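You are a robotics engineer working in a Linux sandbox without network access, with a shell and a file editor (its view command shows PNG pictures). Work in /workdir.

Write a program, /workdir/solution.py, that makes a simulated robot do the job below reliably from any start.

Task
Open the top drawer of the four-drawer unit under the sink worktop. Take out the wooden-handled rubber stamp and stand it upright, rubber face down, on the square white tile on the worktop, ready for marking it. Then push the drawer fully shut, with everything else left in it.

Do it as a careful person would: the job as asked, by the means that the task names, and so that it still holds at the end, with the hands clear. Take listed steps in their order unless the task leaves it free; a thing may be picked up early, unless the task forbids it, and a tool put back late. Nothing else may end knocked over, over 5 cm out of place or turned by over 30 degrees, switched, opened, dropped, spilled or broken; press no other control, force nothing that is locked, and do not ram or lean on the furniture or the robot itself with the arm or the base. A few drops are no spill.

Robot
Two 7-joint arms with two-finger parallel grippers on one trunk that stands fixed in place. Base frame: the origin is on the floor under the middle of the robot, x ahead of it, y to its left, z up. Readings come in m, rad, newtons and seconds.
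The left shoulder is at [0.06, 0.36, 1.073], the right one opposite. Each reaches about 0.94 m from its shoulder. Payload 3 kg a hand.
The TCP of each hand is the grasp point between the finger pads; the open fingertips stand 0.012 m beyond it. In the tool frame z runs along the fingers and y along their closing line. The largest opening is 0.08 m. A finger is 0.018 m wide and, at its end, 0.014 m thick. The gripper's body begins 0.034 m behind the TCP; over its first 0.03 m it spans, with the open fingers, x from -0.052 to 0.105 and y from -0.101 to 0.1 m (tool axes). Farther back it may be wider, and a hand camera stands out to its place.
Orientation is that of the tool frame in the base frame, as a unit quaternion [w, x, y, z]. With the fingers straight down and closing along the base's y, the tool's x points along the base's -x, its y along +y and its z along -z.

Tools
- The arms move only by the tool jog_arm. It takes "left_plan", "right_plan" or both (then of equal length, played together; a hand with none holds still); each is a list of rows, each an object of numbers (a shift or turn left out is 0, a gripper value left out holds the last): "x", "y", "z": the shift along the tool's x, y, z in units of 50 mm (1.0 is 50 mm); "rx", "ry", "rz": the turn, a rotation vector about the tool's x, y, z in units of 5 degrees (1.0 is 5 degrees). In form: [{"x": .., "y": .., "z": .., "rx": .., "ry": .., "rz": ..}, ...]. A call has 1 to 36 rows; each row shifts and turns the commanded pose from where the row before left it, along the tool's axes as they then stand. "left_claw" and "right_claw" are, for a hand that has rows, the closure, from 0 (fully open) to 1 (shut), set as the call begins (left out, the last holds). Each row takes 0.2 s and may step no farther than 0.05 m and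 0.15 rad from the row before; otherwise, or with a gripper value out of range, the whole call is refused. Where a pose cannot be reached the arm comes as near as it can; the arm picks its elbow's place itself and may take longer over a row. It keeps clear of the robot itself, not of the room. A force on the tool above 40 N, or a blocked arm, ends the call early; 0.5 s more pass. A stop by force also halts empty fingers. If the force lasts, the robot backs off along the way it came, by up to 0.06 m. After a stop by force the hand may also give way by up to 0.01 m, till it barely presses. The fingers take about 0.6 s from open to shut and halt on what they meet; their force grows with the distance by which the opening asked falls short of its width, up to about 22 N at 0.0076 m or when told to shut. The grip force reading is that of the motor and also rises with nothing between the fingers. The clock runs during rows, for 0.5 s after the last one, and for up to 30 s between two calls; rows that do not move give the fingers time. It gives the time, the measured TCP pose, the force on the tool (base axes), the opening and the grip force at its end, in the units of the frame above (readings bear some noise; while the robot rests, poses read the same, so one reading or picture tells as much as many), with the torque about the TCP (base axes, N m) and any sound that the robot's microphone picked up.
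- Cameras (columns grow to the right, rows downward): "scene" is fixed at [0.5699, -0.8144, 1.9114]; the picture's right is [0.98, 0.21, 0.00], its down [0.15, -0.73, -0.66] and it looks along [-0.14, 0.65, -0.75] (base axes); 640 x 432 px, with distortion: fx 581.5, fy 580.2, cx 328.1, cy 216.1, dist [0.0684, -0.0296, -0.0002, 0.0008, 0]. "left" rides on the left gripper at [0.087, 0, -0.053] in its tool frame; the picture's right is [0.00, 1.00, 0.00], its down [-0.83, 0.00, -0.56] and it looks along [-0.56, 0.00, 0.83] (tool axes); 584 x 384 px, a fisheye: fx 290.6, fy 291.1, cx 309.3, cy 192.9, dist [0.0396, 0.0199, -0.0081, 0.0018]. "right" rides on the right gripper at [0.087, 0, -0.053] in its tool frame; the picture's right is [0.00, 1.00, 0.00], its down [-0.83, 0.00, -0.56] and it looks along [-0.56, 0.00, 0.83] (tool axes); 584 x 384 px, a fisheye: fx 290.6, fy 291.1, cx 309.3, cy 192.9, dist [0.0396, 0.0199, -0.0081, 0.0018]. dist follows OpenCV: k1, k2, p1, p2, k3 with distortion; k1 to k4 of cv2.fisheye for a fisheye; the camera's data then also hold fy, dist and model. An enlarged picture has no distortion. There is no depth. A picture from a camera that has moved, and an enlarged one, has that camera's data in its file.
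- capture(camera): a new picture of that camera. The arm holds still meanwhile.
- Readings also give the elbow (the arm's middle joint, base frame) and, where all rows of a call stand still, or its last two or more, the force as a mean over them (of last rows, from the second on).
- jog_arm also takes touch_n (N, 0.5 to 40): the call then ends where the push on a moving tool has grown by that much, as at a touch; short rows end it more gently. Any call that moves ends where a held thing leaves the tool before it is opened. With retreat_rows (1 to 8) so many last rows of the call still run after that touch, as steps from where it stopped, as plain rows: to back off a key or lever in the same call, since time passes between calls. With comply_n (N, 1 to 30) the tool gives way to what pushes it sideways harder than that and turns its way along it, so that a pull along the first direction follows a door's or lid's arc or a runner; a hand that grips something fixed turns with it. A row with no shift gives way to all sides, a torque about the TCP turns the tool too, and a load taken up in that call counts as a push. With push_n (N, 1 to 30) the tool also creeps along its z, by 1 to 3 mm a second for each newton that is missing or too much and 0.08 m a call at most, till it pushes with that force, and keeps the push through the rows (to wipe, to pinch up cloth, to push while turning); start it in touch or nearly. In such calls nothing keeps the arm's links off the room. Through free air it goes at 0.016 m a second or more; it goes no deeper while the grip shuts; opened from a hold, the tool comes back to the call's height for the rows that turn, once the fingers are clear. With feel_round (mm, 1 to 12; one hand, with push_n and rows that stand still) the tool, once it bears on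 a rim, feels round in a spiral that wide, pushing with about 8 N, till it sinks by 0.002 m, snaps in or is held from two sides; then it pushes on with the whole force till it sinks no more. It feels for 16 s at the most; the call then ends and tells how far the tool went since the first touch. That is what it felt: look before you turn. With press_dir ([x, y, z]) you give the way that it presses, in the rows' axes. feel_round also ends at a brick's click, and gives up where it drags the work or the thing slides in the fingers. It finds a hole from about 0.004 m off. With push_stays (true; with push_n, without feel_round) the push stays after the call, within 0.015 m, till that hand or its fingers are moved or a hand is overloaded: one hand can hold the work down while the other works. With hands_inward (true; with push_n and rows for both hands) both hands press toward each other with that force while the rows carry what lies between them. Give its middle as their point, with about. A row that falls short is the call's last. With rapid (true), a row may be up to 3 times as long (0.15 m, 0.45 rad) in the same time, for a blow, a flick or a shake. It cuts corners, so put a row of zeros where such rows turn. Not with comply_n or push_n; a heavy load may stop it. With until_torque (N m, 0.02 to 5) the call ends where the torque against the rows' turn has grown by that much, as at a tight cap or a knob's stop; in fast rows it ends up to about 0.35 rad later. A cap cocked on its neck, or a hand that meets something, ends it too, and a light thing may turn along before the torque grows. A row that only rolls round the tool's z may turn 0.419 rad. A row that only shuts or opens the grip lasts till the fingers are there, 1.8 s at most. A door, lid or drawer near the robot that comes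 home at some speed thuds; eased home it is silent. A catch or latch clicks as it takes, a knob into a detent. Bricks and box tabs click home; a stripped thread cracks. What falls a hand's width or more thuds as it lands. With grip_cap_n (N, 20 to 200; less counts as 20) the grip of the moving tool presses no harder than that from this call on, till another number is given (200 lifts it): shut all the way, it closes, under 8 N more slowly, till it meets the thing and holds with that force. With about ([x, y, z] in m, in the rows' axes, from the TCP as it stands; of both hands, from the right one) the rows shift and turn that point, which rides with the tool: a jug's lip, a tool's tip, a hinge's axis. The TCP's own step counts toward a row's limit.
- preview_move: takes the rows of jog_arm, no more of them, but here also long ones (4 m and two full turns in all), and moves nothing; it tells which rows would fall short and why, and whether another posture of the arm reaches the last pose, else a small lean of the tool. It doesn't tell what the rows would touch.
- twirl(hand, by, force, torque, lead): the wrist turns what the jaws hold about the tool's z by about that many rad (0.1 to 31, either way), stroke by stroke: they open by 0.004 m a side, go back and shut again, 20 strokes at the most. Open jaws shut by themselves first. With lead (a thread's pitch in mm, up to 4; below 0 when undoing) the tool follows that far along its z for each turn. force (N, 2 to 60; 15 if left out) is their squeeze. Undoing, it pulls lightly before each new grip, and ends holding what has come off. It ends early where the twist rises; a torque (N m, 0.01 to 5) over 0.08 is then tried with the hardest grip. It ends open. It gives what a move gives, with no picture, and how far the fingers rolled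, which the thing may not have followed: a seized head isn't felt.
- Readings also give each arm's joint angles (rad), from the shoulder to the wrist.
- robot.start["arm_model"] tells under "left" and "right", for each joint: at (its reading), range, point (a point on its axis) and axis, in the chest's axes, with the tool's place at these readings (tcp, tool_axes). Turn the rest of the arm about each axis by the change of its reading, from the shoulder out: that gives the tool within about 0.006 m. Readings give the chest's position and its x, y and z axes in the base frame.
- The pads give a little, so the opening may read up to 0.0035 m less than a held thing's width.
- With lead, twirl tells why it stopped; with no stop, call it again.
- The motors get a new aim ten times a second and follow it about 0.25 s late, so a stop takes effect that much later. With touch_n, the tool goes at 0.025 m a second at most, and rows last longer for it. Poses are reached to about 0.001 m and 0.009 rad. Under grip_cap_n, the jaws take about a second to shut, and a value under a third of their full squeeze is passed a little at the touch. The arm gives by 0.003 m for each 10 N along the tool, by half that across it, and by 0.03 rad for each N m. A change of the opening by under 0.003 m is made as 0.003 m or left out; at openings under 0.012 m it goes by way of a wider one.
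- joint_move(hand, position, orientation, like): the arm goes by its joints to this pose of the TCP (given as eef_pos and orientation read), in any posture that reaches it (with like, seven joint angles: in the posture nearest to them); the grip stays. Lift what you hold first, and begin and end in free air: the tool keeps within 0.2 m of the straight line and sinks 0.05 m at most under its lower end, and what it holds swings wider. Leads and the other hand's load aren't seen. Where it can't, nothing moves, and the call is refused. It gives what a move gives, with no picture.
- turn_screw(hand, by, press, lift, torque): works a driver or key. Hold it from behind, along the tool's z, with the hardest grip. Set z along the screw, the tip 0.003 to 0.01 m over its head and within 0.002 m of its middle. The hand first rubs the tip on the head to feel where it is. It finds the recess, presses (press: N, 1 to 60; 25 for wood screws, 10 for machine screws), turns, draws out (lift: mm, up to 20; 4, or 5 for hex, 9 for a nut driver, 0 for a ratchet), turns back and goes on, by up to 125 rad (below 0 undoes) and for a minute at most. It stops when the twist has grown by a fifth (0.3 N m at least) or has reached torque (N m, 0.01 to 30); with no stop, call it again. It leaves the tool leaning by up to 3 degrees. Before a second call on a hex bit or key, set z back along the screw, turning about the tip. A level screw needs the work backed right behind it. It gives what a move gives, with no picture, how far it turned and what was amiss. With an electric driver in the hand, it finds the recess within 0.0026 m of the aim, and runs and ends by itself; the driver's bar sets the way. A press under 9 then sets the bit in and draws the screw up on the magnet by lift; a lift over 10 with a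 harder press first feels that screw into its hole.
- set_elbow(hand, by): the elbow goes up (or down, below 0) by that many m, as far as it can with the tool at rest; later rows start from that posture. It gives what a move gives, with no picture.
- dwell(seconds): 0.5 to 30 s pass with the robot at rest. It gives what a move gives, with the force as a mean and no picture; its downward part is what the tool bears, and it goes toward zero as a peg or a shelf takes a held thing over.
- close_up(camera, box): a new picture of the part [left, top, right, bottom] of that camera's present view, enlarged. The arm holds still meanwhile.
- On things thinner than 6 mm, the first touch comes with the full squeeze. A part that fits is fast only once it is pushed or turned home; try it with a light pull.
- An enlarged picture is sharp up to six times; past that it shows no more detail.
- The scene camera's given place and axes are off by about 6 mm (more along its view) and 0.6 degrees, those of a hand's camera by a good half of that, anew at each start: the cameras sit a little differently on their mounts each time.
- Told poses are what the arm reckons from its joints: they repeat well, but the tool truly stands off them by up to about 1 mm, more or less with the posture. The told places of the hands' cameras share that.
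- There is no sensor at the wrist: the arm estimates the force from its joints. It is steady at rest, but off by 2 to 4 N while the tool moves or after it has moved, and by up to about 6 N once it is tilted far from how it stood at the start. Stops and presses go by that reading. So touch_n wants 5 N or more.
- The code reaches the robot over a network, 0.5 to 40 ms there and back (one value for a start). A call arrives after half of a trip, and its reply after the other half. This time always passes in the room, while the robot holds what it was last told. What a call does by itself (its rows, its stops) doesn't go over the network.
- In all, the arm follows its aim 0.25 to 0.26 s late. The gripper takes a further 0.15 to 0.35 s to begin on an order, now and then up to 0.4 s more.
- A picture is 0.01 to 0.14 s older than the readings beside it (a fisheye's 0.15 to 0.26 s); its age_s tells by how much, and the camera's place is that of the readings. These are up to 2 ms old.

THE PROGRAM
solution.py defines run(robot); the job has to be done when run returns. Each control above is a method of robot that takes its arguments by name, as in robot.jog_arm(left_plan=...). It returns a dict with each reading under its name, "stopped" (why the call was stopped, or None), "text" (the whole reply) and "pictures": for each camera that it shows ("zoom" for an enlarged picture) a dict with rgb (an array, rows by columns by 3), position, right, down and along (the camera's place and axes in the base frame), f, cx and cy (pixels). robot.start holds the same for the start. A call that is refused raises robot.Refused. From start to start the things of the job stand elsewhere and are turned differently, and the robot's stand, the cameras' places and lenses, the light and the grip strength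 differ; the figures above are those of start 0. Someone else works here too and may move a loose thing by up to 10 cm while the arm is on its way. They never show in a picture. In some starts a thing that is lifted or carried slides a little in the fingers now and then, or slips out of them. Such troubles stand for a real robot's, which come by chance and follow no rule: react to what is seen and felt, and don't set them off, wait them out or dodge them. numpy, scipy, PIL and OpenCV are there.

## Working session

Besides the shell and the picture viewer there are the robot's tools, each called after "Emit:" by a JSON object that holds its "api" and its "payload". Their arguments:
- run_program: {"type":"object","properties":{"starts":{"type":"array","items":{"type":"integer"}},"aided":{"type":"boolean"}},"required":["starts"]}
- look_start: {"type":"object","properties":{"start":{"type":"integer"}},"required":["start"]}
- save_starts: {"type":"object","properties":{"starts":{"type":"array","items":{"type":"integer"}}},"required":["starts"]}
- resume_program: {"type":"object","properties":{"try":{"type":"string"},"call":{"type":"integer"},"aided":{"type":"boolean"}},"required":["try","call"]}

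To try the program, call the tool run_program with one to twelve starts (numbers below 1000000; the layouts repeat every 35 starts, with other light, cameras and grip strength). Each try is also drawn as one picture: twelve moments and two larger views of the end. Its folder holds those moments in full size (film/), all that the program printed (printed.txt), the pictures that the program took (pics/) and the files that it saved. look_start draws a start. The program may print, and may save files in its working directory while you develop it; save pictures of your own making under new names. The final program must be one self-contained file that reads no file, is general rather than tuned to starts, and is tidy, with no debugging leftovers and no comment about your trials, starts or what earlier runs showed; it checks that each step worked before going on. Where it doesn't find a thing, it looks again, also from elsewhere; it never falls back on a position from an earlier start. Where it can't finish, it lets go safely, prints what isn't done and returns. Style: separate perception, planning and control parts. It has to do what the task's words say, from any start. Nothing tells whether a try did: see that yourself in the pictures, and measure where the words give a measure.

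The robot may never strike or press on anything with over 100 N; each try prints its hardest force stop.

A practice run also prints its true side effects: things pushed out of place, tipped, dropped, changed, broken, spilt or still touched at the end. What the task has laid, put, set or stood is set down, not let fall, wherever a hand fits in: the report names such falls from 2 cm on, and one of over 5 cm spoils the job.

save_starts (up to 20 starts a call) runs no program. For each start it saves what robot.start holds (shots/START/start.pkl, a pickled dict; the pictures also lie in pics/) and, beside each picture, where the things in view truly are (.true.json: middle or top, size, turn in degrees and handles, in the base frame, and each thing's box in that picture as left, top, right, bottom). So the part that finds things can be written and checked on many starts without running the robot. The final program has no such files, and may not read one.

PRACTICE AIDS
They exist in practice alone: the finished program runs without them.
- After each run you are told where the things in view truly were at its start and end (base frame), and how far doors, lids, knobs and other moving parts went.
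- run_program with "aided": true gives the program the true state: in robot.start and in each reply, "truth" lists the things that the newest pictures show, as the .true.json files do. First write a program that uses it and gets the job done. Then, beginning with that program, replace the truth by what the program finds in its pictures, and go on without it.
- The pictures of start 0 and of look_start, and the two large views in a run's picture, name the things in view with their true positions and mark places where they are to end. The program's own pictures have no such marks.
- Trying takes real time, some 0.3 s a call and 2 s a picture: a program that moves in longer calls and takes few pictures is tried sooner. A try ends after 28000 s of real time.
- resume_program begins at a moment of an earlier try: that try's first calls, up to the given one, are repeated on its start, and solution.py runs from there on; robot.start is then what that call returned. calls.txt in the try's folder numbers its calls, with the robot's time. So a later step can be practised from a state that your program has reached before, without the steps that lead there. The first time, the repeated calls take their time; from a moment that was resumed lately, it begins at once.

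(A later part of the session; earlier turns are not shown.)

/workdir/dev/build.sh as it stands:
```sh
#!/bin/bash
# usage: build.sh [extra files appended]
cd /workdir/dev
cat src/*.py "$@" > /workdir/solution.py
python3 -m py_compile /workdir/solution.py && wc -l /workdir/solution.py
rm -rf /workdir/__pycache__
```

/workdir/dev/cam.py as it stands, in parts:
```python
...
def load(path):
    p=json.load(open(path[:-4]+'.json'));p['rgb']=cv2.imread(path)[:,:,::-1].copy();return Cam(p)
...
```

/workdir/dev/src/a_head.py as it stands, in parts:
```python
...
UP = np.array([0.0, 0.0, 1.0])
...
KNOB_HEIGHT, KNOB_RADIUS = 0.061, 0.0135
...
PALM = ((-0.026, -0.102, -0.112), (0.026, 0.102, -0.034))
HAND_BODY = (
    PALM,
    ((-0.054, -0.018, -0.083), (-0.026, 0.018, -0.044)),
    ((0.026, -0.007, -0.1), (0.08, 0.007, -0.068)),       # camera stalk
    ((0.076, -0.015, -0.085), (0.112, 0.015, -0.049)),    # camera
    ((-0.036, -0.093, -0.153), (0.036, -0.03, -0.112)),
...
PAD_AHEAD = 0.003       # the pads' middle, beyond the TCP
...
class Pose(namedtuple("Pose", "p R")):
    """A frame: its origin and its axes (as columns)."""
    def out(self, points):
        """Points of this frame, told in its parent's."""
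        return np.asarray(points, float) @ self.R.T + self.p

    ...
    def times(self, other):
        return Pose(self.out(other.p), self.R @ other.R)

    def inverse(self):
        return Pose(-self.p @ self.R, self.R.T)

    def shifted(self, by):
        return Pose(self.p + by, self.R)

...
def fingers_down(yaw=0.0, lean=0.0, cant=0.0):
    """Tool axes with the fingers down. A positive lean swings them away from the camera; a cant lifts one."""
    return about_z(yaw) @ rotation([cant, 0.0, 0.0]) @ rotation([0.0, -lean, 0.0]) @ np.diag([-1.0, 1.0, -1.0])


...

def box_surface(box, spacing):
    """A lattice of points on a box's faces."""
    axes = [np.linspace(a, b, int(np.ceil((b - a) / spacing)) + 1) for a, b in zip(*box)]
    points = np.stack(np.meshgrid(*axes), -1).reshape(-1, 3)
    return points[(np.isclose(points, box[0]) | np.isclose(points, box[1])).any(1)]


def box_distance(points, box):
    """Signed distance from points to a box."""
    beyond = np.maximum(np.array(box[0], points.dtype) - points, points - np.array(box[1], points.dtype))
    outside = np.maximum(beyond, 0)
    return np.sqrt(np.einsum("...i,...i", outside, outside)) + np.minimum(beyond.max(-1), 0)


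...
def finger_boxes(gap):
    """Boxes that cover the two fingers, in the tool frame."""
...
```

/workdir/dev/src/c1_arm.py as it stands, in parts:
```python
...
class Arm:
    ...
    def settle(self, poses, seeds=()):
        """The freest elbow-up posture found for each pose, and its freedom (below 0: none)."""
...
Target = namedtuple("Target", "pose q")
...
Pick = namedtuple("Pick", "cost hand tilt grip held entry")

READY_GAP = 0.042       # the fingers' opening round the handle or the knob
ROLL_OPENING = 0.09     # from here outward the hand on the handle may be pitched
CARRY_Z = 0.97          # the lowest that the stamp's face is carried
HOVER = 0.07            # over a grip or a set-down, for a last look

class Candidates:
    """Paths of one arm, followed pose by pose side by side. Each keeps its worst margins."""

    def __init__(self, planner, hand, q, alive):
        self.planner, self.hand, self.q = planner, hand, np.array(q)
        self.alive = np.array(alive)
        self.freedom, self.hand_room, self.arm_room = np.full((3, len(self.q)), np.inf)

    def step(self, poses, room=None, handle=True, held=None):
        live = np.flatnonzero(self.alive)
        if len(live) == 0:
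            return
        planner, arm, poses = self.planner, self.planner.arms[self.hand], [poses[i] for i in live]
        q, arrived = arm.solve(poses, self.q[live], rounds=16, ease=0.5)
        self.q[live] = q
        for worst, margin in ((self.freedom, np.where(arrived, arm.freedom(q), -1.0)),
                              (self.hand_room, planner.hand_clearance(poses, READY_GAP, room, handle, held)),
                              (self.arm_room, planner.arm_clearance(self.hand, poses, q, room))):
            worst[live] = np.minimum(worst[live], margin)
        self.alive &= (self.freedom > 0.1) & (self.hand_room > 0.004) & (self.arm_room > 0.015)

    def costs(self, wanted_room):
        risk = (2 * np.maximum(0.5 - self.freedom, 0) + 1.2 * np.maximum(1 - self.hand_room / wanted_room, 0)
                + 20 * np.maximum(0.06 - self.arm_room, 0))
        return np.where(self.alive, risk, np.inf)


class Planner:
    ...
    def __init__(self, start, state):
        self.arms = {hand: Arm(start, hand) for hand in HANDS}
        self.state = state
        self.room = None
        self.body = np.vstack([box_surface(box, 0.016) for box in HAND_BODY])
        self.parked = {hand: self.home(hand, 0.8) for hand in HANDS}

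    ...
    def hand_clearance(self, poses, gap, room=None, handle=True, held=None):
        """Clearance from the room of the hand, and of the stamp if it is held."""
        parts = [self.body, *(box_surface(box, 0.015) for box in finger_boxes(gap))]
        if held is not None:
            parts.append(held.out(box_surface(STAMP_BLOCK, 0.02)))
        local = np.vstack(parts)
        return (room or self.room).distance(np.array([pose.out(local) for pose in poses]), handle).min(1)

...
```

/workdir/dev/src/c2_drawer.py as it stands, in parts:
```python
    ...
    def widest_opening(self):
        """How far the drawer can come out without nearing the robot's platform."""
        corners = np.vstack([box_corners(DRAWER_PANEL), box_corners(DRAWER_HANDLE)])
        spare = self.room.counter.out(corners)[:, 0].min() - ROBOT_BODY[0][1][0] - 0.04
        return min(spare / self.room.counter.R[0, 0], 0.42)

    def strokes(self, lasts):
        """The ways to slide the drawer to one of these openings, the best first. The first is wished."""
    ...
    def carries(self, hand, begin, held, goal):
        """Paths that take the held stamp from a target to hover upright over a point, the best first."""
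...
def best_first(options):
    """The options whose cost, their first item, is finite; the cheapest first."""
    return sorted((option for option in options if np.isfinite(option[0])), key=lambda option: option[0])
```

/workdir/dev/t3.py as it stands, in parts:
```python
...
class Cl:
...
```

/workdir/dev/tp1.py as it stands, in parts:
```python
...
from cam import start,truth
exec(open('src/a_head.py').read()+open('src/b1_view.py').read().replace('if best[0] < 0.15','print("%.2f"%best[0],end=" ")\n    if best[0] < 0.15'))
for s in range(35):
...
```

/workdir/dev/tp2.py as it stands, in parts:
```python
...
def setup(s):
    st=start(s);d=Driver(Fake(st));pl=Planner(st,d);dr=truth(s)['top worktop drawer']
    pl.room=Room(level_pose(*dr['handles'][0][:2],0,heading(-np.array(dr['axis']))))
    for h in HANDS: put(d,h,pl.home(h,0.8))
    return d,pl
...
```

```bash
cd /workdir/dev/src; cat c2_drawer.py d1_driver.py; cd ..; cat e5.py tp2.py t3.py lg.py
```

```text
    # ---- the drawer ----

    def handle_pose(self, hold, opening, pitched):
        """The tool pose that holds the handle with the drawer open by so much.

        The worktop's edge allows only a level hand on the shut drawer. Farther out the hand
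        may be pitched about the bar, which keeps it off the robot's own platform.
        """
        level = np.array([[0.0, 0.0, 1.0], [hold.side, 0.0, 0.0], [0.0, hold.side, 0.0]])
        axes = rotation([0.0, max(hold.pitch * pitched, 0.08), 0.0]) @ about_z(hold.yaw) @ level
        grip = np.array([-opening, hold.along, BAR_Z])
        return self.room.counter.times(Pose(grip - PAD_AHEAD * axes[:, 2], axes))

    def handle_approach(self, hold, opening):
        """The poses from free air down to the handle."""
        grip = self.handle_pose(hold, opening, opening > ROLL_OPENING)
        back = grip.shifted(-np.interp(opening, (0.0, 0.1), (0.065, 0.035)) * grip.R[:, 2])
        above = back.shifted(np.interp(opening, (0.0, 0.15), (0.2, 0.11)) * UP)
        return [above, above.toward(back, 0.5), back, grip]

    @staticmethod
    def legs(first, last):
        """A stroke's straight parts: (from, to, whether the hand is pitched)."""
        if (first > ROLL_OPENING) == (last > ROLL_OPENING):
            return [(first, last, first > ROLL_OPENING)]
        return [(first, ROLL_OPENING, first > ROLL_OPENING), (ROLL_OPENING, last, last > ROLL_OPENING)]

    def stroke_poses(self, hold, first, last):
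        """(opening, pose) all the way from the entry, through the slide, back to free air."""
        return [*((first, pose) for pose in self.handle_approach(hold, first)[:-1]),
                *((opening, self.handle_pose(hold, opening, pitched))
                  for begin, end, pitched in self.legs(first, last) for opening in np.linspace(begin, end, 4)),
                *((last, pose) for pose in self.handle_approach(hold, last)[-2::-1])]

    def widest_opening(self):
        """How far the drawer can come out without nearing the robot's platform."""
        corners = np.vstack([box_corners(DRAWER_PANEL), box_corners(DRAWER_HANDLE)])
        spare = self.room.counter.out(corners)[:, 0].min() - ROBOT_BODY[0][1][0] - 0.04
        return min(spare / self.room.counter.R[0, 0], 0.42)

    def strokes(self, lasts):
        """The ways to slide the drawer to one of these openings, the best first. The first is wished."""
        found, first = [], self.room.opening
        seeds = [[1.0, 0.7, -0.1, 2.0, -2.0, 1.2, roll] for roll in (1.3, -1.7)]
        for hand, last in itertools.product(HANDS, lasts):
            if last > self.widest_opening():
                continue
            holds = [Hold(hand, *choice) for choice in itertools.product(
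                (1, -1), (0.0, 0.22, -0.22, 0.44, -0.44), (0.0, 0.045, -0.045), (0.0, 0.5, 0.8))]
            stages = list(zip(*(self.stroke_poses(hold, first, last) for hold in holds)))
            q, freedom = self.arms[hand].settle([pose for _, pose in stages[3]], seeds)
            for stage in stages[2::-1]:
                q, _ = self.arms[hand].solve([pose for _, pose in stage], q)
            paths = Candidates(self, hand, q, freedom > 0)
            for stage in stages:
                paths.step([pose for _, pose in stage], self.room.opened(stage[0][0]), handle=False)
            for i, (hold, risk) in enumerate(zip(holds, paths.costs(0.016))):
                cost = risk + 0.4 * abs(hold.yaw) + 2 * abs(hold.along) + 0.2 * hold.pitch + 10 * abs(last - lasts[0])
                found.append(Stroke(cost, hold, first, last, Target(stages[0][i][1], q[i])))
        return best_first(found)

    # ---- the stamp ----

    def picks(self, hand, stamp):
        """The ways this hand can come down on the stamp's knob, the best first."""
        tilts = [*((lean, 0.0) for lean in (0.0, 0.2, -0.2, 0.4, -0.4, -0.6, -0.8, -1.0, -1.2)),
                 *itertools.product((0.0, 0.25, -0.25), (0.25, -0.25))]
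        ways = []
        for spin, tilt in itertools.product(np.radians(15) * np.arange(24), tilts):
            axes = fingers_down(spin, *tilt)
            relative = Pose(KNOB_HEIGHT * UP - PAD_AHEAD * axes[:, 2], axes)
            grip = stamp.times(relative)
            if abs(grip.R[2, 1]) < 0.4 and grip.R[2, 2] < -0.3:
                ways.append((tilt, grip, relative.inverse()))
        ways = list(itertools.compress(ways, self.hand_clearance([way[1] for way in ways], READY_GAP) > 0.004))
        if not ways:
            return []
        q, freedom = self.arms[hand].settle([way[1] for way in ways])
        paths = Candidates(self, hand, q, freedom > 0)
        rise = max(CARRY_Z + KNOB_HEIGHT - stamp.out(KNOB_HEIGHT * UP)[2], 0.1)
        for height in (0.0, 0.03, HOVER, (HOVER + rise) / 2, rise):
            entries = [way[1].shifted(height * UP) for way in ways]
            paths.step(entries)
        return best_first(
            Pick(risk + 0.4 * abs(lean) + max(lean - 0.2, 0) + 1.5 * abs(cant), hand, (lean, cant), grip, held,
                 Target(entry, posture))
            for risk, ((lean, cant), grip, held), entry, posture in zip(paths.costs(0.02), ways, entries, paths.q))

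    def carries(self, hand, begin, held, goal):
        """Paths that take the held stamp from a target to hover upright over a point, the best first."""
        axis = begin.pose.R @ held.R[:, 2]
        righted = Rotation.align_vectors([UP], [axis])[0].as_matrix() @ begin.pose.R
        routes, wishes = [], []
        for turn, height in itertools.product(np.radians(15) * np.arange(-14, 15), (0.0, 0.04, 0.09)):
            axes = about_z(turn) @ righted
            end = Pose(goal - axes @ held.p, axes)
            level = end.p[2] + CARRY_Z + height - goal[2]
            first, last = np.r_[begin.pose.p[:2], level], np.r_[end.p[:2], level]
            routes.append([Pose(first, begin.pose.R).toward(Pose(first, righted), 0.5),
                           *(Pose(first + share * (last - first), about_z(share * turn) @ righted)
                             for share in np.linspace(0, 1, 8)),
                           end.shifted(HOVER * UP), end.shifted(0.03 * UP), end])
            wishes.append(0.1 * abs(turn) + 4 * height)
        paths = Candidates(self, hand, np.tile(begin.q, (len(routes), 1)),
                           self.hand_clearance([route[-1] for route in routes], READY_GAP) > 0.01)
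        for number, stage in enumerate(zip(*routes)):
            paths.step(stage, held=held if number < len(routes[0]) - 2 else None)
        return best_first([(risk + wish, route[:-2]) for risk, wish, route in zip(paths.costs(0.03), wishes, routes)])

    def transfers(self, stamp, goal):
        """(pick, carry path) for the ways that one grip can take the stamp to a point, the best first."""
        found = []
        for hand in HANDS:
            set_down = {}
            for pick in self.picks(hand, level_pose(*goal, 0.0)):
                set_down.setdefault(pick.tilt, pick.cost)
            if set_down:
                found += [(pick.cost + set_down.get(pick.tilt, np.inf), pick) for pick in self.picks(hand, stamp)]
        for _, pick in best_first(found)[:8]:
            for _, path in self.carries(pick.hand, pick.entry, pick.held, goal)[:1]:
                yield pick, path

    def resting_places(self, tile):
        """Free points of the worktop to stand the stamp on between two grips, the roomiest first."""
        xs, ys = np.meshgrid(np.arange(0.08, 0.2, 0.02), np.arange(WORKTOP_END + 0.08, SINK_RIM - 0.08, 0.02))
        local = np.stack([xs.ravel(), ys.ravel(), np.full(xs.size, WORKTOP_Z)], 1)
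        points = self.room.counter.out(local)
        room = np.minimum(self.room.clutter.distance(local + 0.03 * UP), np.linalg.norm(points - tile.p, axis=1) - 0.07)
        chosen = []
        for i in np.argsort(0.3 * local[:, 0] + 0.1 * np.abs(local[:, 1]) - np.minimum(room, 0.13)):
            if room[i] > 0.045 and all(np.linalg.norm(points[i] - point) > 0.07 for point in chosen):
                chosen.append(points[i])
        return chosen


def best_first(options):
    """The options whose cost, their first item, is finite; the cheapest first."""
    return sorted((option for option in options if np.isfinite(option[0])), key=lambda option: option[0])



# ======================================================================================
# Control
# ======================================================================================

class Driver:
    """The robot's calls, and its latest readings."""

    def __init__(self, robot):
        self.robot = robot
        self.readings = dict(robot.start)
        self.mounts = {hand: np.zeros(6) for hand in HANDS}
        self.camera_on_tool = {
            hand: self.tool(hand).inverse().times(self.view(hand, robot.start["pictures"][hand]).told)
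            for hand in HANDS}

    def call(self, name, **arguments):
        try:
            reply = getattr(self.robot, name)(**arguments)
        except self.robot.Refused as refusal:
            raise Failure(f"{name} was refused: {refusal}") from None
        self.readings.update(reply)
        return reply

    # ---- readings ----

    def tool(self, hand):
        turn = Rotation.from_quat(np.roll(self.readings[f"{hand}_orientation"], -1))
        return Pose(np.array(self.readings[f"{hand}_eef_pos"], float), turn.as_matrix())

    def joints(self, hand):
        return np.array(self.readings[f"{hand}_joint angles"], float)

    def gap(self, hand):
        return self.readings[f"{hand}_finger_gap"]

    def force(self, hand):
        return np.array(self.readings[f"{hand}_force"], float)

    # ---- pictures ----

    def view(self, hand, picture):
        return View(picture, self.tool(hand), self.gap(hand), self.mounts[hand])

    def capture(self, hand):
        return self.view(hand, self.call("capture", camera=hand)["pictures"][hand])

    def close_up(self, hand, points):
        """An enlarged picture that takes in these points, as far as the camera sees them."""
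        lens = self.view(hand, self.robot.start["pictures"][hand])
        lens.told = self.tool(hand).times(self.camera_on_tool[hand])
        pixels = np.clip(lens.project(points), 0, lens.size)
        half = np.clip(np.ptp(pixels, axis=0).max() / 2 + 6, 45, lens.size.min() / 2)
        middle = np.clip((pixels.min(0) + pixels.max(0)) / 2, half, lens.size - half)
        box = [int(value) for value in (*(middle - half), *(middle + half))]
        return self.view(hand, self.call("close_up", camera=hand, box=box)["pictures"]["zoom"])

    # ---- motion ----

    def rows(self, hand, path, speed):
        """Rows of jog_arm that lead through the poses of a path at about that speed."""
        rows, last = [], self.tool(hand)
        for goal in path:
            begin = last
            length, angle = begin.apart(goal)
            count = max(1, int(np.ceil(max(length / (0.2 * speed), angle / 0.11))))
            for share in np.arange(1, count + 1) / count:
                pose = begin.toward(goal, share)
                step = last.inverse().times(pose)
                numbers = np.r_[step.p / 0.05, np.degrees(rotation_vector(step.R)) / 5]
                rows.append(dict(zip(("x", "y", "z", "rx", "ry", "rz"), map(float, numbers))))
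                last = pose
        return rows

    def in_reach(self, hand, path):
        reply = self.call("preview_move", **{f"{hand}_plan": self.rows(hand, path, 0.25)[:36]})
        return "fall short" not in reply["text"]

    def jog(self, hand, path, speed=0.15, **options):
        """Lead the tool through the poses of a path. Tells why it stopped early, or None."""
        rows = self.rows(hand, path, speed)
        for first in range(0, len(rows), 36):
            stopped = self.call("jog_arm", **{f"{hand}_plan": rows[first:first + 36]}, **options)["stopped"]
            if stopped:
                return stopped
        return None

    def check_arrival(self, hand, pose, within):
        length, angle = self.tool(hand).apart(pose)
        if length > within or angle > 0.06:
            raise Failure(f"the {hand} hand ended {1000 * length:.0f} mm and {angle:.2f} rad off its goal")

    def move(self, hand, path, speed=0.15, within=0.004, **options):
        """Like jog, but the tool has to arrive."""
        stopped = self.jog(hand, path, speed, **options)
        if stopped:
            raise Failure(f"the {hand} hand was stopped: {stopped}")
        self.check_arrival(hand, path[-1], within)

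    def swing(self, hand, target):
        """Go to a target by the joints."""
        quaternion = np.roll(Rotation.from_matrix(target.pose.R).as_quat(), 1)
        reply = self.call("joint_move", hand=hand, position=target.pose.p.tolist(),
                          orientation=quaternion.tolist(), like=target.q.tolist())
        if reply["stopped"]:
            raise Failure(f"the {hand} hand was stopped: {reply['stopped']}")
        self.check_arrival(hand, target.pose, 0.01)

    def set_gap(self, hand, gap, **options):
        """Open or shut the fingers and wait for them. Tells the gap that they reach."""
        closure = float(np.clip(1 - gap / MAX_GAP, 0, 1))
        self.call("jog_arm", **{f"{hand}_plan": [{}] * 3, f"{hand}_claw": closure}, **options)
        return self.gap(hand)


def run(robot):
    log={};d=Driver(robot)
    try: go_(robot,d,log)
    except Failure as e: print('FAIL',e,[l for l in d.readings['text'].split('\n') if 'row' in l])
    import pickle
    def pack(v):
        if isinstance(v,list): return [pack(x) for x in v]
        if isinstance(v,View): return dict(v.__dict__,told=tuple(v.told),tool=tuple(v.tool),hand=[k for k in HANDS if d.mounts[k] is v.mount][0])
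        return v
    log['truth']=d.readings['truth'];log['truth0']=robot.start['truth']
    pickle.dump({k:pack(v) for k,v in log.items()},open('log.pkl','wb'))
def go_(robot,d,log):
    np.set_printoptions(precision=3,suppress=True,linewidth=200)
    pl=Planner(robot.start,d);log['start']=[d.view(h,robot.start['pictures'][h]) for h in HANDS]
    dr=[t for t in robot.start['truth'] if t['name']=='top worktop drawer'][0]
    counter=level_pose(*dr['handles'][0][:2],0,heading(-np.array(dr['axis'])))
    def go(h,t):
        r=pl.route(h,t)
        if r is None: raise Failure('no route')
        for x in r: d.swing(h,x)
        if np.abs(d.joints(h)-t.q).max()>0.15: print('posture off',d.joints(h),t.q)
    log['over']=[];log['survey']=[]
    for h in HANDS:
        d.swing(h,pl.home(h,-0.3,0.2));log['over'].append(d.capture(h))
    pl.room=Room(counter)
    mid=counter.out([0.18,0,WORKTOP_Z]);roi=counter.out([[x,y,WORKTOP_Z] for x in(-0.03,0.44) for y in (-0.26,0.25)])
    go('left',pl.home('left',0.8))
    for h in HANDS:
        b=pl.bearing(h,mid);az=(b+heading(counter.R[:,0]))/2
        for a,z,r in [(-0.4,0.6,-0.6),(0,0.65,0),(0.4,0.6,0.6)]:
            t=next(pl.looks(h,mid,0.42,az+a,z,r));go(h,t);log['survey'].append(d.close_up(h,roi))
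        go(h,pl.home(h,0.8))
    opts=sorted([(o[0]+8*(0.3-L),L,*o[1:]) for L in (0.3,0.26,0.22) if L<pl.widest_opening() for h in HANDS for o in pl.handle_holds(h,0,L)],key=lambda o:o[0])
    _,L,hold,entry=opts[0];h=hold.hand;log['hand']=h;log['L']=L;print(L,tuple(hold))
    def bar(L):
        p=counter.out([-L,0,BAR_Z]);go(h,next(pl.looks(h,p,0.36,heading(counter.R[:,0]),0.35 if L<0.1 else 0.1)))
        return d.close_up(h,counter.out([[-L+x,y,BAR_Z] for x in(-0.05,0.05) for y in(-0.18,0.18)]))
    log['bar0']=bar(0)
    go(h,entry);d.set_gap(h,HANDLE_GAP)
    ap=pl.handle_approach(hold,0);pull=[pl.handle_pose(hold,o) for o in np.linspace(0,L,16)[1:]];ex=pl.handle_approach(hold,L)[::-1]
    
    if not d.in_reach(h,ap[1:]+pull+ex[1:]): print(d.readings['text'])
    d.move(h,ap[1:3]);d.move(h,ap[3:],0.06)
    g0=d.set_gap(h,0);F=[]
    for k in range(0,15,5):
        d.move(h,pull[k:k+5],0.06,within=0.008);F.append(d.force(h))
    print(*F)
    d.set_gap(h,HANDLE_GAP);d.move(h,ex[1:2],0.06);d.move(h,ex[2:]);pl.room.opening=L
    log['bar1']=bar(L)
    d.set_gap(h,0.08)
    p=counter.out([-L+0.17,0,0.78]);go(h,next(pl.looks(h,p,0.36,pl.bearing(h,p),0.1)))
    log['drawer']=d.close_up(h,counter.out([[x,y,0.78] for x in(-L+0.07,0.02) for y in(-0.16,0.16)]))
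import time,sys
from cam import start,truth
exec(open('/workdir/solution.py').read())
class Fake:
    def __init__(s,st): s.start=dict(st,pictures=st['pictures'])
def setup(s):
    st=start(s);d=Driver(Fake(st));pl=Planner(st,d);dr=truth(s)['top worktop drawer']
    pl.room=Room(level_pose(*dr['handles'][0][:2],0,heading(-np.array(dr['axis']))))
    for h in HANDS: put(d,h,pl.home(h,0.8))
    return d,pl
def put(d,h,t):
    d.readings[h+'_eef_pos']=t.pose.p;d.readings[h+'_orientation']=np.roll(Rotation.from_matrix(t.pose.R).as_quat(),1);d.readings[h+'_joint angles']=t.q
if __name__=='__main__':
  np.set_printoptions(precision=2,suppress=True,linewidth=200)
  for s in [0,1,3,5,6,7,9,12,15,16,25,33]:
    d,pl=setup(s);t=time.time();L=min(0.31,pl.widest_opening())
    opts=sorted([o for h in HANDS for o in pl.handle_holds(h,0,L)],key=lambda o:o[0])
    print(s,'%.2f'%L,len(opts),*( ('%.2f'%opts[0][0],tuple(opts[0][1]),opts[0][2].q) if opts else []),'%.1fs'%(time.time()-t))
from tp2 import *
import lg,pickle
np.set_printoptions(precision=2,suppress=True,linewidth=200)
class Cl:
    def distance(s,l):
        r=[]
        for x,y,rad,top in((.318,-.163,.045,1.03),(.478,.117,.06,1.15),(.518,-.145,.06,1.15),(.118,.157,.06,.96)):
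            r.append(np.hypot(np.maximum(np.hypot(l[...,0]-x,l[...,1]-y)-rad,0),np.maximum(l[...,2]-top,0)))
        return np.min(r,0)
if __name__=='__main__':
  rng=np.random.default_rng(0)
  for s in map(int,sys.argv[1:]):
    d,pl=setup(s);pl.room.clutter=Cl();t=time.time();st=pl.strokes((0.3,0.26,0.22));t1=time.time()
    pl.room.opening=st[0].last;back=pl.strokes((0.0,))
    T=truth(s)['blank tile'];goal=np.r_[T['centre'][:2],TILE_Z];X,Y,W=pickle.load(open('stamps.pkl','rb')).get(s,(rng.uniform(.107,.136),rng.uniform(.1,.14),rng.uniform(0,3)));stamp=pl.room.counter.times(level_pose(X-pl.room.opening,Y,DRAWER_FLOOR,W))
    t2=time.time();tr=next(pl.transfers(stamp,goal),None);t3=time.time();o=''
    if tr is None:
        for p in pl.resting_places(level_pose(*goal,0))[:1]:
            a=next(pl.transfers(stamp,p),None);b=next(pl.transfers(level_pose(*p,0),goal),None)
            o+=' via %s %s %s'%(pl.room.counter.into(p)[:2],a and (a[0].hand,a[0].tilt,'%.2f'%a[0].cost),b and (b[0].hand,b[0].tilt,'%.2f'%b[0].cost))
            if a and b: break
    print(s,'%.3f %.3f'%(X,Y),'L %.2f cost %.2f %s back %.2f (%.1fs)'%(st[0].last,st[0].cost,st[0].hold.hand,back[0].cost,t1-t),tr and (tr[0].hand,tr[0].tilt,'%.2f'%tr[0].cost),o,'%.1fs'%(time.time()-t2),flush=True)
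import pickle,glob,time,sys
from cam import start,truth
exec(open('/workdir/solution.py').read())
np.set_printoptions(precision=4,suppress=True,linewidth=200)
LOGS={int(p.split('start')[1].split('/')[0]):p for p in sorted(glob.glob('/workdir/runs/008_*/log.pkl')+glob.glob('/workdir/runs/010_*/log.pkl'))}
def load(s):
    log=pickle.load(open(LOGS[s] if s in LOGS else s,'rb'));mounts={h:np.zeros(6) for h in HANDS}
    def un(v):
        if isinstance(v,list): return [un(x) for x in v]
        if isinstance(v,dict) and 'told' in v:
            w=View.__new__(View);w.__dict__.update(v);w.told=Pose(*v['told']);w.tool=Pose(*v['tool']);w.mount=mounts[v['hand']];return w
        return v
    log={k:un(v) for k,v in log.items()};log['mounts']=mounts
    if s in LOGS:
        dr=truth(s)['top worktop drawer'];log['counter']=level_pose(*dr['handles'][0][:2],0,heading(-np.array(dr['axis'])))
        log['T']={t['name']:t for t in log['truth']}
    return log
def mont(ims,cols,w,out):
    ims=[np.clip(i,0,255).astype(np.uint8) for i in ims];ims=[cv2.cvtColor(i,cv2.COLOR_GRAY2RGB) if i.ndim==2 else i for i in ims]
    ims=[cv2.resize(i,(w,int(round(i.shape[0]*w/i.shape[1]))),interpolation=cv2.INTER_AREA if i.shape[1]>w else cv2.INTER_LINEAR) for i in ims]
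    h=max(i.shape[0] for i in ims);rows=-(-len(ims)//cols);M=np.zeros((rows*h,cols*w,3),np.uint8)
    for k,i in enumerate(ims): M[k//cols*h:k//cols*h+i.shape[0],k%cols*w:k%cols*w+w]=i
    cv2.imwrite(out,M[...,::-1])
```

View /workdir/start0/pics/000_scene.png

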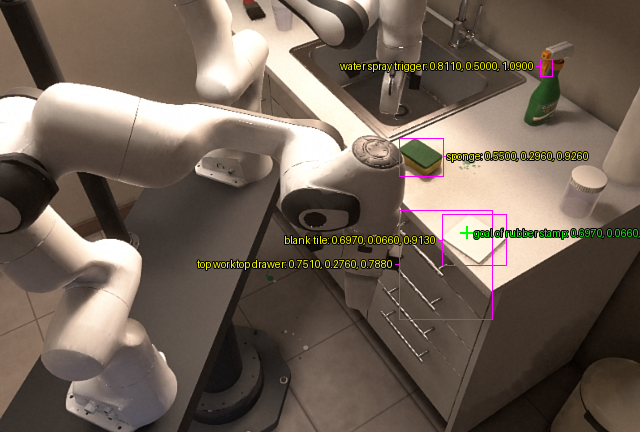

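```bash
cd /workdir; ls runs runs/012* ; cat dev/cam.py; python3 - <<'E'
import pickle
print(pickle.load(open('/workdir/dev/stamps.pkl','rb')))
E
cat shots/0/*scene*.true.json 2>/dev/null | head -c 3000; ls shots/0 shots/0/pics; nproc
```

```text
runs:
003_start4
004_start0
004_start1
004_start10
004_start11
004_start12
004_start2
004_start3
004_start5
004_start6
004_start7
004_start8
004_start9
005_start9
006_start9
007_start9
008_start0
008_start16
008_start3
008_start9
009_start16
010_start12
010_start15
010_start16
010_start18
010_start3
010_start5
010_start6
010_start7
011_start7
012_start18

runs/012_start18:
calls.txt
film
film.png
printed.txt
solution.py
import numpy as np, cv2, pickle, json
class Cam:
    def __init__(s,p):
        s.rgb=p.get('rgb'); s.c=np.array(p['position'],float)
        R=np.array([p['right'],p['down'],p['along']],float); u,_,v=np.linalg.svd(R); s.R=u@v
        s.fx=p['f']; s.fy=p.get('fy',p['f']); s.cx=p['cx']; s.cy=p['cy']
        s.model=p.get('model'); s.k=np.array(p.get('dist',[0]*5),float)
    def proj(s,P):
        P=np.asarray(P,float); q=(P-s.c)@s.R.T
        if s.model=='fisheye':
            r=np.hypot(q[...,0],q[...,1]); t=np.arctan2(r,q[...,2]); t2=t*t;k=s.k
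            td=t*(1+t2*(k[0]+t2*(k[1]+t2*(k[2]+t2*k[3])))); a=td/np.maximum(r,1e-9)
            x=q[...,0]*a;y=q[...,1]*a
        else:
            x=q[...,0]/q[...,2];y=q[...,1]/q[...,2]
            if s.model=='radial':
                k=s.k;r2=x*x+y*y;g=1+r2*(k[0]+r2*(k[1]+r2*k[4]))
                x,y=x*g+2*k[2]*x*y+k[3]*(r2+2*x*x),y*g+k[2]*(r2+2*y*y)+2*k[3]*x*y
        return np.stack([s.fx*x+s.cx,s.fy*y+s.cy],-1)
    def ray(s,uv):
        uv=np.asarray(uv,float);x=(uv[...,0]-s.cx)/s.fx;y=(uv[...,1]-s.cy)/s.fy;k=s.k
        if s.model=='fisheye':
            td=np.hypot(x,y);t=td.copy()
            for _ in range(12):
                t2=t*t;t=td/(1+t2*(k[0]+t2*(k[1]+t2*(k[2]+t2*k[3]))))
            a=np.sin(t)/np.maximum(td,1e-9);d=np.stack([x*a,y*a,np.cos(t)],-1)
        else:
            x0,y0=x,y
            if s.model=='radial':
                for _ in range(12):
                    r2=x*x+y*y;g=1+r2*(k[0]+r2*(k[1]+r2*k[4]));x=x0/g;y=y0/g
            d=np.stack([x,y,np.ones_like(x)],-1);d/=np.linalg.norm(d,axis=-1,keepdims=True)
        return d@s.R
    def hit(s,uv,z):
        d=s.ray(uv);return s.c+d*((z-s.c[2])/d[...,2])[...,None]
    def hitp(s,uv,p,n):
        d=s.ray(uv);return s.c+d*(((np.array(p)-s.c)@n)/(d@n))[...,None]
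def start(s): return pickle.load(open(f'/workdir/shots/{s}/start.pkl','rb'))
def truth(s):
    th={}
    for c in ['scene','left','right']:
        for t in json.load(open(f'/workdir/shots/{s}/pics/000_{c}.true.json'))['things']: th[t['name']]=t
    return th
def load(path):
    p=json.load(open(path[:-4]+'.json'));p['rgb']=cv2.imread(path)[:,:,::-1].copy();return Cam(p)
def ortho(cam,o,u,v,nu,nv,res):
    U,V=np.meshgrid(np.arange(nu)*res,np.arange(nv)*res)
    P=np.array(o)+U[...,None]*np.array(u)+V[...,None]*np.array(v)
    m=cam.proj(P).astype(np.float32)
    return cv2.remap(cam.rgb,m[...,0],m[...,1],cv2.INTER_CUBIC)
def grid(im,x0,y0,res,step,col=(0,255,0),sx=1,sy=1):
    im=im.copy();H,W=im.shape[:2]
    for k in range(-200,200):
        x=int(round((k*step-x0)*sx/res))
        if 0<=x<W: im[::8,x]=col;cv2.putText(im,'%g'%round(k*step*100,2),(x-8,12),0,0.35,col)
        y=int(round((k*step-y0)*sy/res))
        if 0<=y<H: im[y,::8]=col;cv2.putText(im,'%g'%round(k*step*100,2),(0,y+4),0,0.35,col)
    return im
{0: (np.float64(0.12567355723505733), np.float64(0.0898025612106915), np.float64(0.5934119456780719)), 1: (np.float64(0.11079999999999995), np.float64(0.13999999999999999), np.float64(-0.5410520681182421)), 2: (np.float64(0.13360000000000005), np.float64(0.086), np.float64(-0.4188790204786391)), 3: (np.float64(0.10660000000000006), np.float64(0.11799999999999997), np.float64(2.181661564992912)), 5: (np.float64(0.11373398282201788), np.float64(0.13152186130069782), np.float64(2.0420352248333655)), 6: (np.float64(0.12599999999999997), np.float64(0.037000000000000005), np.float64(-0.7504915783575618)), 7: (np.float64(0.13269999999999998), np.float64(0.124), np.float64(0.24434609527920614)), 8: (np.float64(0.11840000000000006), np.float64(0.134), np.float64(0.8203047484373349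)), 9: (np.float64(0.12709999999999994), np.float64(0.063), np.float64(1.2042771838760873)), 10: (np.float64(0.11179999999999995), np.float64(0.020000000000000004), np.float64(2.007128639793479)), 11: (np.float64(0.10909999999999997), np.float64(0.039), np.float64(2.303834612632515)), 12: (np.float64(0.11910299448658015), np.float64(0.030405591591021578), np.float64(0.7853981633974482)), 15: (np.float64(0.1332441199835344), np.float64(0.060104076400856576), np.float64(-0.45378560551852576)), 16: (np.float64(0.1341), np.float64(0.031), np.float64(-0.05235987755982989)), 18: (np.float64(0.1325), np.float64(0.056999999999999995), np.float64(1.7976891295541595))}
shots/0:
pics
start.pkl

shots/0/pics:
000_left.json
000_left.png
000_left.true.json
000_right.json
000_right.png
000_right.true.json
000_scene.json
000_scene.png
000_scene.true.json
2
```

```bash
cd /workdir/dev; python3 - <<'E'
import re
def sub(f,a,b,n=1):
    s=open(f).read(); assert s.count(a)>=1,(f,a); open(f,'w').write(s.replace(a,b) if n==0 else s.replace(a,b,n))
sub('src/a_head.py','''def box_surface(box, spacing):
    """A lattice of points on a box's faces."""
    axes = [np.linspace(a, b, int(np.ceil((b - a) / spacing)) + 1) for a, b in zip(*box)]
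    points = np.stack(np.meshgrid(*axes), -1).reshape(-1, 3)
    return points[(np.isclose(points, box[0]) | np.isclose(points, box[1])).any(1)]
''','''def box_surface(box, spacing, edges_only=False):
    """A lattice of points on a box's faces, or on its edges."""
    axes = [np.linspace(a, b, int(np.ceil((b - a) / spacing)) + 1) for a, b in zip(*box)]
    points = np.stack(np.meshgrid(*axes), -1).reshape(-1, 3)
    return points[(np.isclose(points, box[0]) | np.isclose(points, box[1])).sum(1) > edges_only]
''')
sub('src/a_head.py','''    beyond = np.maximum(np.array(box[0], points.dtype) - points, points - np.array(box[1], points.dtype))
    outside = np.maximum(beyond, 0)
    return np.sqrt(np.einsum("...i,...i", outside, outside)) + np.minimum(beyond.max(-1), 0)
''','''    x, y, z = (np.abs(points[..., axis] - float(low + high) / 2) - float(high - low) / 2
               for axis, (low, high) in enumerate(zip(*box)))
    outside = np.sqrt(np.maximum(x, 0) ** 2 + np.maximum(y, 0) ** 2 + np.maximum(z, 0) ** 2)
    return outside + np.minimum(np.maximum(np.maximum(x, y), z), 0)
''')
sub('src/c1_arm.py','''        self.body = np.vstack([box_surface(box, 0.016) for box in HAND_BODY])
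''','''        self.body = np.vstack([box_surface(PALM, 0.006, True), *(box_surface(box, 0.025) for box in HAND_BODY)])
''')
sub('src/c1_arm.py','''*(box_surface(box, 0.015) for box in finger_boxes(gap))]''','''*(box_surface(box, 0.01, True) for box in finger_boxes(gap))]''')
sub('src/c1_arm.py','READY_GAP = 0.042 ','READY_GAP = 0.04  ')
sub('src/c1_arm.py','''1.2 * np.maximum(1 - self.hand_room / wanted_room, 0)
''','''2 * np.maximum(1 - self.hand_room / wanted_room, 0) ** 2
''')
sub('src/c2_drawer.py','''                 *itertools.product((0.0, 0.25, -0.25), (0.25, -0.25))]''','''                 *itertools.product((0.0, 0.3, -0.3), (0.22, -0.22, 0.45, -0.45))]''')
sub('src/c2_drawer.py','''Pose(KNOB_HEIGHT * UP - PAD_AHEAD * axes[:, 2], axes)''','''Pose(KNOB_HEIGHT * UP - (PAD_AHEAD + 0.002) * axes[:, 2], axes)''')
sub('src/c2_drawer.py','10 * abs(last - lasts[0])','30 * abs(last - lasts[0])')
E
./build.sh; cat > t16.py <<'E'
from t3 import *
for s in map(int,sys.argv[1:]):
    d,pl=setup(s);pl.room.clutter=Cl();t=time.time();st=pl.strokes((0.3,0.27,0.24))
    o=[]
    for L in (0.3,0.27,0.24):
        c=[x for x in st if x.last==L]
        o.append('%.2f:%s %.2f(%d)'%(L,c[0].hold.hand[0],c[0].cost-30*(0.3-L),len(c)) if c else '--')
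    print(s,'wide %.2f'%pl.widest_opening(),*o,'%.0fs'%(time.time()-t),flush=True)
E
export OMP_NUM_THREADS=1; (python3 t16.py $(seq 0 17) > /tmp/a.txt &  python3 t16.py $(seq 18 34) > /tmp/b.txt; wait); cat /tmp/a.txt /tmp/b.txt
```

```text
1168 /workdir/solution.py
0 wide 0.35 0.30:l 0.82(26) 0.27:l 0.60(64) 0.24:l 0.25(99) 3s
1 wide 0.42 0.30:r 0.27(59) 0.27:r 0.19(83) 0.24:r 0.19(100) 3s
2 wide 0.36 0.30:r 1.25(28) 0.27:r 0.71(68) 0.24:r 0.51(78) 3s
3 wide 0.36 -- 0.27:l 1.28(2) 0.24:l 0.99(5) 2s
4 wide 0.41 0.30:r 0.63(80) 0.27:r 0.42(106) 0.24:r 0.19(132) 3s
5 wide 0.38 0.30:r 0.77(25) 0.27:r 0.51(64) 0.24:r 0.19(102) 3s
6 wide 0.31 0.30:r 1.47(31) 0.27:r 1.45(32) 0.24:r 1.24(34) 3s
7 wide 0.31 0.30:l 1.30(22) 0.27:l 1.30(22) 0.24:l 1.12(24) 3s
8 wide 0.36 0.30:l 1.33(32) 0.27:l 0.80(77) 0.24:l 0.57(90) 3s
9 wide 0.42 0.30:r 0.10(116) 0.27:r 0.06(116) 0.24:r 0.00(116) 3s
10 wide 0.31 0.30:r 1.47(32) 0.27:r 1.45(32) 0.24:r 1.24(34) 3s
11 wide 0.41 0.30:r 0.63(80) 0.27:r 0.42(106) 0.24:r 0.19(132) 3s
12 wide 0.42 0.30:l 0.60(40) 0.27:l 0.23(69) 0.24:l 0.09(88) 3s
13 wide 0.36 0.30:l 1.33(32) 0.27:l 0.80(78) 0.24:l 0.57(90) 3s
14 wide 0.36 0.30:l 1.33(32) 0.27:l 0.80(77) 0.24:l 0.57(90) 3s
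15 wide 0.42 0.30:l 0.20(86) 0.27:l 0.09(100) 0.24:l 0.00(103) 3s
16 wide 0.41 0.30:l 0.74(22) 0.27:l 0.49(39) 0.24:l 0.22(56) 3s
17 wide 0.31 0.30:r 1.47(31) 0.27:r 1.45(32) 0.24:r 1.24(34) 3s
18 wide 0.41 0.30:l 0.54(67) 0.27:l 0.33(87) 0.24:l 0.10(111) 3s
19 wide 0.31 0.30:r 1.47(30) 0.27:r 1.45(32) 0.24:r 1.23(34) 3s
20 wide 0.42 0.30:l 0.18(105) 0.27:l 0.10(126) 0.24:l 0.10(126) 3s
21 wide 0.36 0.30:l 1.33(32) 0.27:l 0.80(77) 0.24:l 0.57(90) 3s
22 wide 0.41 0.30:l 0.54(67) 0.27:l 0.33(87) 0.24:l 0.10(111) 3s
23 wide 0.42 0.30:r 0.18(105) 0.27:r 0.10(121) 0.24:r 0.10(125) 3s
24 wide 0.31 0.30:r 1.47(31) 0.27:r 1.45(32) 0.24:r 1.24(34) 3s
25 wide 0.42 0.30:l 0.10(115) 0.27:l 0.10(119) 0.24:l 0.10(119) 3s
26 wide 0.41 0.30:r 0.63(80) 0.27:r 0.42(106) 0.24:r 0.19(132) 3s
27 wide 0.42 0.30:r 0.10(129) 0.27:r 0.10(129) 0.24:r 0.10(129) 3s
28 wide 0.36 0.30:l 1.33(32) 0.27:l 0.80(77) 0.24:l 0.57(90) 3s
29 wide 0.42 0.30:l 0.18(105) 0.27:l 0.10(126) 0.24:l 0.10(126) 3s
30 wide 0.36 0.30:r 1.25(28) 0.27:r 0.71(68) 0.24:r 0.51(78) 3s
31 wide 0.36 0.30:l 1.33(32) 0.27:l 0.80(77) 0.24:l 0.57(90) 3s
32 wide 0.42 0.30:r 0.10(129) 0.27:r 0.10(129) 0.24:r 0.10(129) 3s
33 wide 0.42 0.30:l 0.10(74) 0.27:l 0.09(78) 0.24:l 0.09(83) 2s
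34 wide 0.42 0.30:l 0.18(105) 0.27:l 0.10(126) 0.24:l 0.10(126) 3s
```

```bash
cd /workdir/dev; sed -i 's/(0.3,0.26,0.22)/(0.3,0.27,0.24)/' t3.py; sed -i "s/tr and (tr\[0\].hand,tr\[0\].tilt,'%.2f'%tr\[0\].cost)/tr and (tr[0].hand,tr[0].tilt,'%.2f'%tr[0].cost,'%.1fmm'%(1000*pl.hand_clearance([tr[0].grip],READY_GAP)[0]))/" t3.py
export OMP_NUM_THREADS=1; (python3 t3.py $(seq 0 17) > /tmp/a.txt &  python3 t3.py $(seq 18 34) > /tmp/b.txt; wait); cat /tmp/a.txt /tmp/b.txt
```

```text
0 0.126 0.090 L 0.30 cost 0.82 left back 0.82 (2.9s) ('left', (0.0, 0.0), '0.22', '13.5mm')  1.9s
1 0.111 0.140 L 0.30 cost 0.27 right back 0.27 (2.7s) None  via [ 0.08 -0.02] None ('right', (-0.6, 0.0), '0.24') 2.9s
2 0.134 0.086 L 0.30 cost 1.25 right back 1.25 (3.2s) ('right', (0.0, 0.0), '0.00', '20.1mm')  1.6s
3 0.107 0.118 L 0.27 cost 2.18 left back 1.27 (2.2s) ('right', (-0.3, 0.22), '1.00', '9.7mm')  1.6s
4 0.132 0.101 L 0.30 cost 0.63 right back 0.63 (3.2s) ('right', (0.2, 0.0), '0.16', '16.1mm')  1.3s
5 0.114 0.132 L 0.30 cost 0.77 right back 0.77 (2.7s) ('right', (0.0, -0.22), '1.20', '6.8mm')  1.1s
6 0.126 0.037 L 0.30 cost 1.47 right back 1.47 (3.1s) ('left', (-0.6, 0.0), '0.24', '20.8mm')  1.1s
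7 0.133 0.124 L 0.30 cost 1.30 left back 1.30 (2.7s) ('right', (0.0, 0.22), '0.62', '12.4mm')  1.5s
8 0.118 0.134 L 0.30 cost 1.33 left back 1.33 (3.1s) None  via [ 0.08 -0.04] ('right', (0.0, 0.22), '1.00') ('right', (-0.8, 0.0), '0.32') 5.1s
9 0.127 0.063 L 0.30 cost 0.10 right back 0.10 (3.0s) ('right', (-0.6, 0.0), '0.77', '10.0mm')  1.6s
10 0.112 0.020 L 0.30 cost 1.47 right back 1.47 (3.2s) ('right', (-0.2, 0.0), '0.08', '24.0mm')  2.5s
11 0.109 0.039 L 0.30 cost 0.63 right back 0.63 (3.5s) ('right', (-0.2, 0.0), '0.08', '24.0mm')  2.0s
12 0.119 0.030 L 0.30 cost 0.60 left back 0.60 (2.5s) ('left', (0.2, 0.0), '0.08', '23.2mm')  1.4s
13 0.117 0.123 L 0.30 cost 1.33 left back 1.33 (2.7s) None  via [ 0.08 -0.04] ('right', (0.0, -0.22), '0.92') ('right', (-0.8, 0.0), '0.32') 4.3s
14 0.124 0.114 L 0.30 cost 1.33 left back 1.33 (3.2s) ('left', (-0.4, 0.0), '0.79', '8.8mm')  1.4s
15 0.133 0.060 L 0.30 cost 0.20 left back 0.20 (3.0s) ('left', (0.0, 0.0), '0.00', '20.7mm')  1.9s
16 0.134 0.031 L 0.30 cost 0.74 left back 0.74 (2.5s) ('right', (-0.8, 0.0), '1.22', '37.3mm')  1.0s
17 0.114 0.135 L 0.30 cost 1.47 right back 1.47 (3.0s) None  via [ 0.08 -0.04] ('right', (0.0, 0.22), '1.28') ('left', (-0.6, 0.0), '0.24') 5.3s
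18 0.133 0.057 L 0.30 cost 0.54 left back 0.54 (2.9s) None  via [ 0.08 -0.04] ('right', (0.0, 0.0), '0.00') ('right', (-1.0, 0.0), '0.40') 4.1s
19 0.107 0.133 L 0.30 cost 1.47 right back 1.47 (2.7s) None  via [0.08 0.04] None ('right', (0.0, 0.0), '0.00') 5.9s
20 0.125 0.129 L 0.30 cost 0.18 left back 0.18 (3.2s) ('right', (0.0, 0.22), '0.85', '9.8mm')  1.7s
21 0.134 0.133 L 0.30 cost 1.33 left back 1.33 (3.2s) None  via [ 0.08 -0.06] ('right', (0.0, 0.22), '0.67') ('right', (-0.6, 0.0), '0.24') 5.5s
22 0.132 0.101 L 0.30 cost 0.54 left back 0.54 (2.8s) ('right', (-0.4, 0.0), '0.79', '8.8mm')  1.4s
23 0.112 0.135 L 0.30 cost 0.18 right back 0.18 (3.2s) None  via [ 0.08 -0.02] ('left', (0.0, -0.22), '1.48') ('right', (-0.4, 0.0), '0.16') 4.4s
24 0.116 0.117 L 0.30 cost 1.47 right back 1.47 (3.2s) ('right', (-0.3, 0.22), '0.66', '13.5mm')  2.3s
25 0.111 0.127 L 0.30 cost 0.10 left back 0.10 (3.2s) ('right', (-0.3, 0.22), '1.41', '6.2mm')  1.3s
26 0.125 0.115 L 0.30 cost 0.63 right back 0.63 (3.3s) ('right', (0.0, -0.22), '0.55', '13.4mm')  2.0s
27 0.135 0.127 L 0.30 cost 0.10 right back 0.10 (3.3s) ('right', (0.4, 0.0), '1.59', '4.3mm')  1.5s
28 0.127 0.116 L 0.30 cost 1.33 left back 1.33 (3.1s) ('right', (-0.4, 0.0), '0.79', '8.8mm')  1.5s
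29 0.128 0.121 L 0.30 cost 0.18 left back 0.18 (2.7s) ('right', (0.0, 0.22), '0.73', '11.1mm')  1.3s
30 0.121 0.136 L 0.30 cost 1.25 right back 1.25 (3.1s) ('right', (0.0, 0.22), '0.85', '9.8mm')  1.2s
31 0.117 0.123 L 0.30 cost 1.33 left back 1.33 (3.2s) ('left', (-0.3, 0.22), '1.18', '7.9mm')  1.3s
32 0.124 0.114 L 0.30 cost 0.10 right back 0.10 (2.8s) ('left', (-0.4, 0.0), '0.79', '8.8mm')  1.2s
33 0.133 0.109 L 0.30 cost 0.10 left back 0.10 (2.4s) ('left', (0.2, 0.0), '0.45', '11.4mm')  1.4s
34 0.109 0.133 L 0.30 cost 0.18 left back 0.18 (3.2s) None  via [ 0.08 -0.04] None ('left', (-0.8, 0.0), '0.32') 3.1s
```

```bash
cd /workdir/dev; python3 - <<'E'
s=open('src/c2_drawer.py').read()
a=s.index('    def picks(self, hand, stamp):'); b=s.index('    def carries(')
s=s[:a]+'''    @staticmethod
    def over(grip, height):
        """The pose from which the open fingers slide down to a grip, on either side of the knob."""
        closing = grip.R[:, 1]
        way = UP - closing[2] * closing
        return grip.shifted(min(height, HOVER) * way / way[2] + max(height - HOVER, 0.0) * UP)

    def picks(self, hand, stamp):
        """The ways this hand can come down on the stamp's knob, the best first."""
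        ways = [(tilt, stamp.times(relative), relative.inverse()) for tilt, relative in KNOB_GRIPS]
        ways = [way for way in ways if abs(way[1].R[2, 1]) < 0.45 and way[1].R[2, 2] < -0.3]
        ways = list(itertools.compress(ways, self.hand_clearance([way[1] for way in ways], READY_GAP) > 0.004))
        if not ways:
            return []
        q, freedom = self.arms[hand].settle([way[1] for way in ways])
        paths = Candidates(self, hand, q, freedom > 0)
        rise = max(CARRY_Z + KNOB_HEIGHT - stamp.out(KNOB_HEIGHT * UP)[2], 0.1)
        for height in (0.0, 0.015, 0.035, HOVER, (HOVER + rise) / 2, rise):
            entries = [self.over(way[1], height) for way in ways]
            paths.step(entries)
        return best_first(
            Pick(risk + 0.4 * abs(lean) + max(lean - 0.2, 0) + 1.5 * abs(cant), hand, (lean, cant), grip, held,
                 Target(entry, posture))
            for risk, ((lean, cant), grip, held), entry, posture in zip(paths.costs(0.02), ways, entries, paths.q))

'''+s[b:]
open('src/c2_drawer.py','w').write(s)
s=open('src/c1_arm.py').read()
s=s.replace('''

class Candidates:''','''

def knob_grips():
    """((lean, cant), tool pose in the stamp's frame) for grips all round the knob."""
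    tilts = [*itertools.product((0.0, 0.15, -0.15, 0.3, -0.3, 0.45, -0.45), (0.0, 0.15, -0.15, 0.3, -0.3, 0.42, -0.42)),
             *((lean, 0.0) for lean in (-0.6, -0.8, -1.0, -1.2))]
    for spin, tilt in itertools.product(np.radians(10) * np.arange(36), tilts):
        axes = fingers_down(spin, *tilt)
        yield tilt, Pose(KNOB_HEIGHT * UP - (PAD_AHEAD + 0.002) * axes[:, 2], axes)


KNOB_GRIPS = list(knob_grips())


class Candidates:''',1).replace('READY_GAP = 0.04  ','READY_GAP = 0.038 ')
open('src/c1_arm.py','w').write(s)
E
./build.sh; export OMP_NUM_THREADS=1; (python3 t3.py 1 3 5 8 9 13 16 17 > /tmp/a.txt &  python3 t3.py 18 19 21 23 25 27 34 > /tmp/b.txt; wait); cat /tmp/a.txt /tmp/b.txt
```

```text
1180 /workdir/solution.py
1 0.111 0.140 L 0.30 cost 0.27 right back 0.27 (2.8s) ('right', (0.3, 0.42), '2.31', '5.9mm')  4.0s
3 0.107 0.118 L 0.27 cost 2.16 left back 1.25 (2.2s) ('right', (-0.45, 0.15), '0.74', '11.8mm')  7.3s
5 0.114 0.132 L 0.30 cost 0.70 right back 0.70 (2.7s) ('right', (0.0, 0.3), '0.98', '9.7mm')  5.1s
8 0.118 0.134 L 0.30 cost 1.26 left back 1.26 (3.3s) ('right', (0.45, 0.42), '1.52', '10.5mm')  4.3s
9 0.127 0.063 L 0.30 cost 0.10 right back 0.10 (3.2s) ('right', (-0.45, 0.15), '0.42', '18.5mm')  7.1s
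13 0.112 0.135 L 0.30 cost 1.26 left back 1.26 (2.9s) ('right', (0.0, 0.42), '1.33', '8.2mm')  3.3s
16 0.134 0.031 L 0.30 cost 0.70 left back 0.70 (2.7s) ('right', (-0.8, 0.0), '1.17', '32.1mm')  4.3s
17 0.111 0.127 L 0.30 cost 1.40 right back 1.40 (3.2s) ('left', (-0.3, 0.42), '1.35', '9.1mm')  3.1s
18 0.133 0.057 L 0.30 cost 0.47 left back 0.47 (2.8s) None  via [ 0.08 -0.04] ('right', (0.0, 0.0), '0.00') ('right', (-1.0, 0.0), '0.40') 21.1s
19 0.107 0.133 L 0.30 cost 1.39 right back 1.40 (2.7s) ('right', (0.0, -0.3), '1.79', '4.2mm')  9.5s
21 0.125 0.129 L 0.30 cost 1.26 left back 1.26 (3.3s) ('right', (0.0, 0.42), '0.64', '18.8mm')  5.6s
23 0.134 0.133 L 0.30 cost 0.18 right back 0.18 (3.2s) ('right', (0.0, 0.3), '0.51', '18.5mm')  4.8s
25 0.132 0.101 L 0.30 cost 0.10 left back 0.10 (3.2s) ('right', (-0.3, 0.0), '0.40', '12.6mm')  6.9s
27 0.112 0.135 L 0.30 cost 0.10 right back 0.10 (3.1s) ('right', (0.0, 0.3), '1.22', '7.6mm')  5.1s
34 0.116 0.117 L 0.30 cost 0.18 left back 0.18 (3.1s) None  via [ 0.08 -0.04] ('right', (0.15, -0.15), '0.62') ('left', (-0.8, 0.0), '0.32') 19.0s
```

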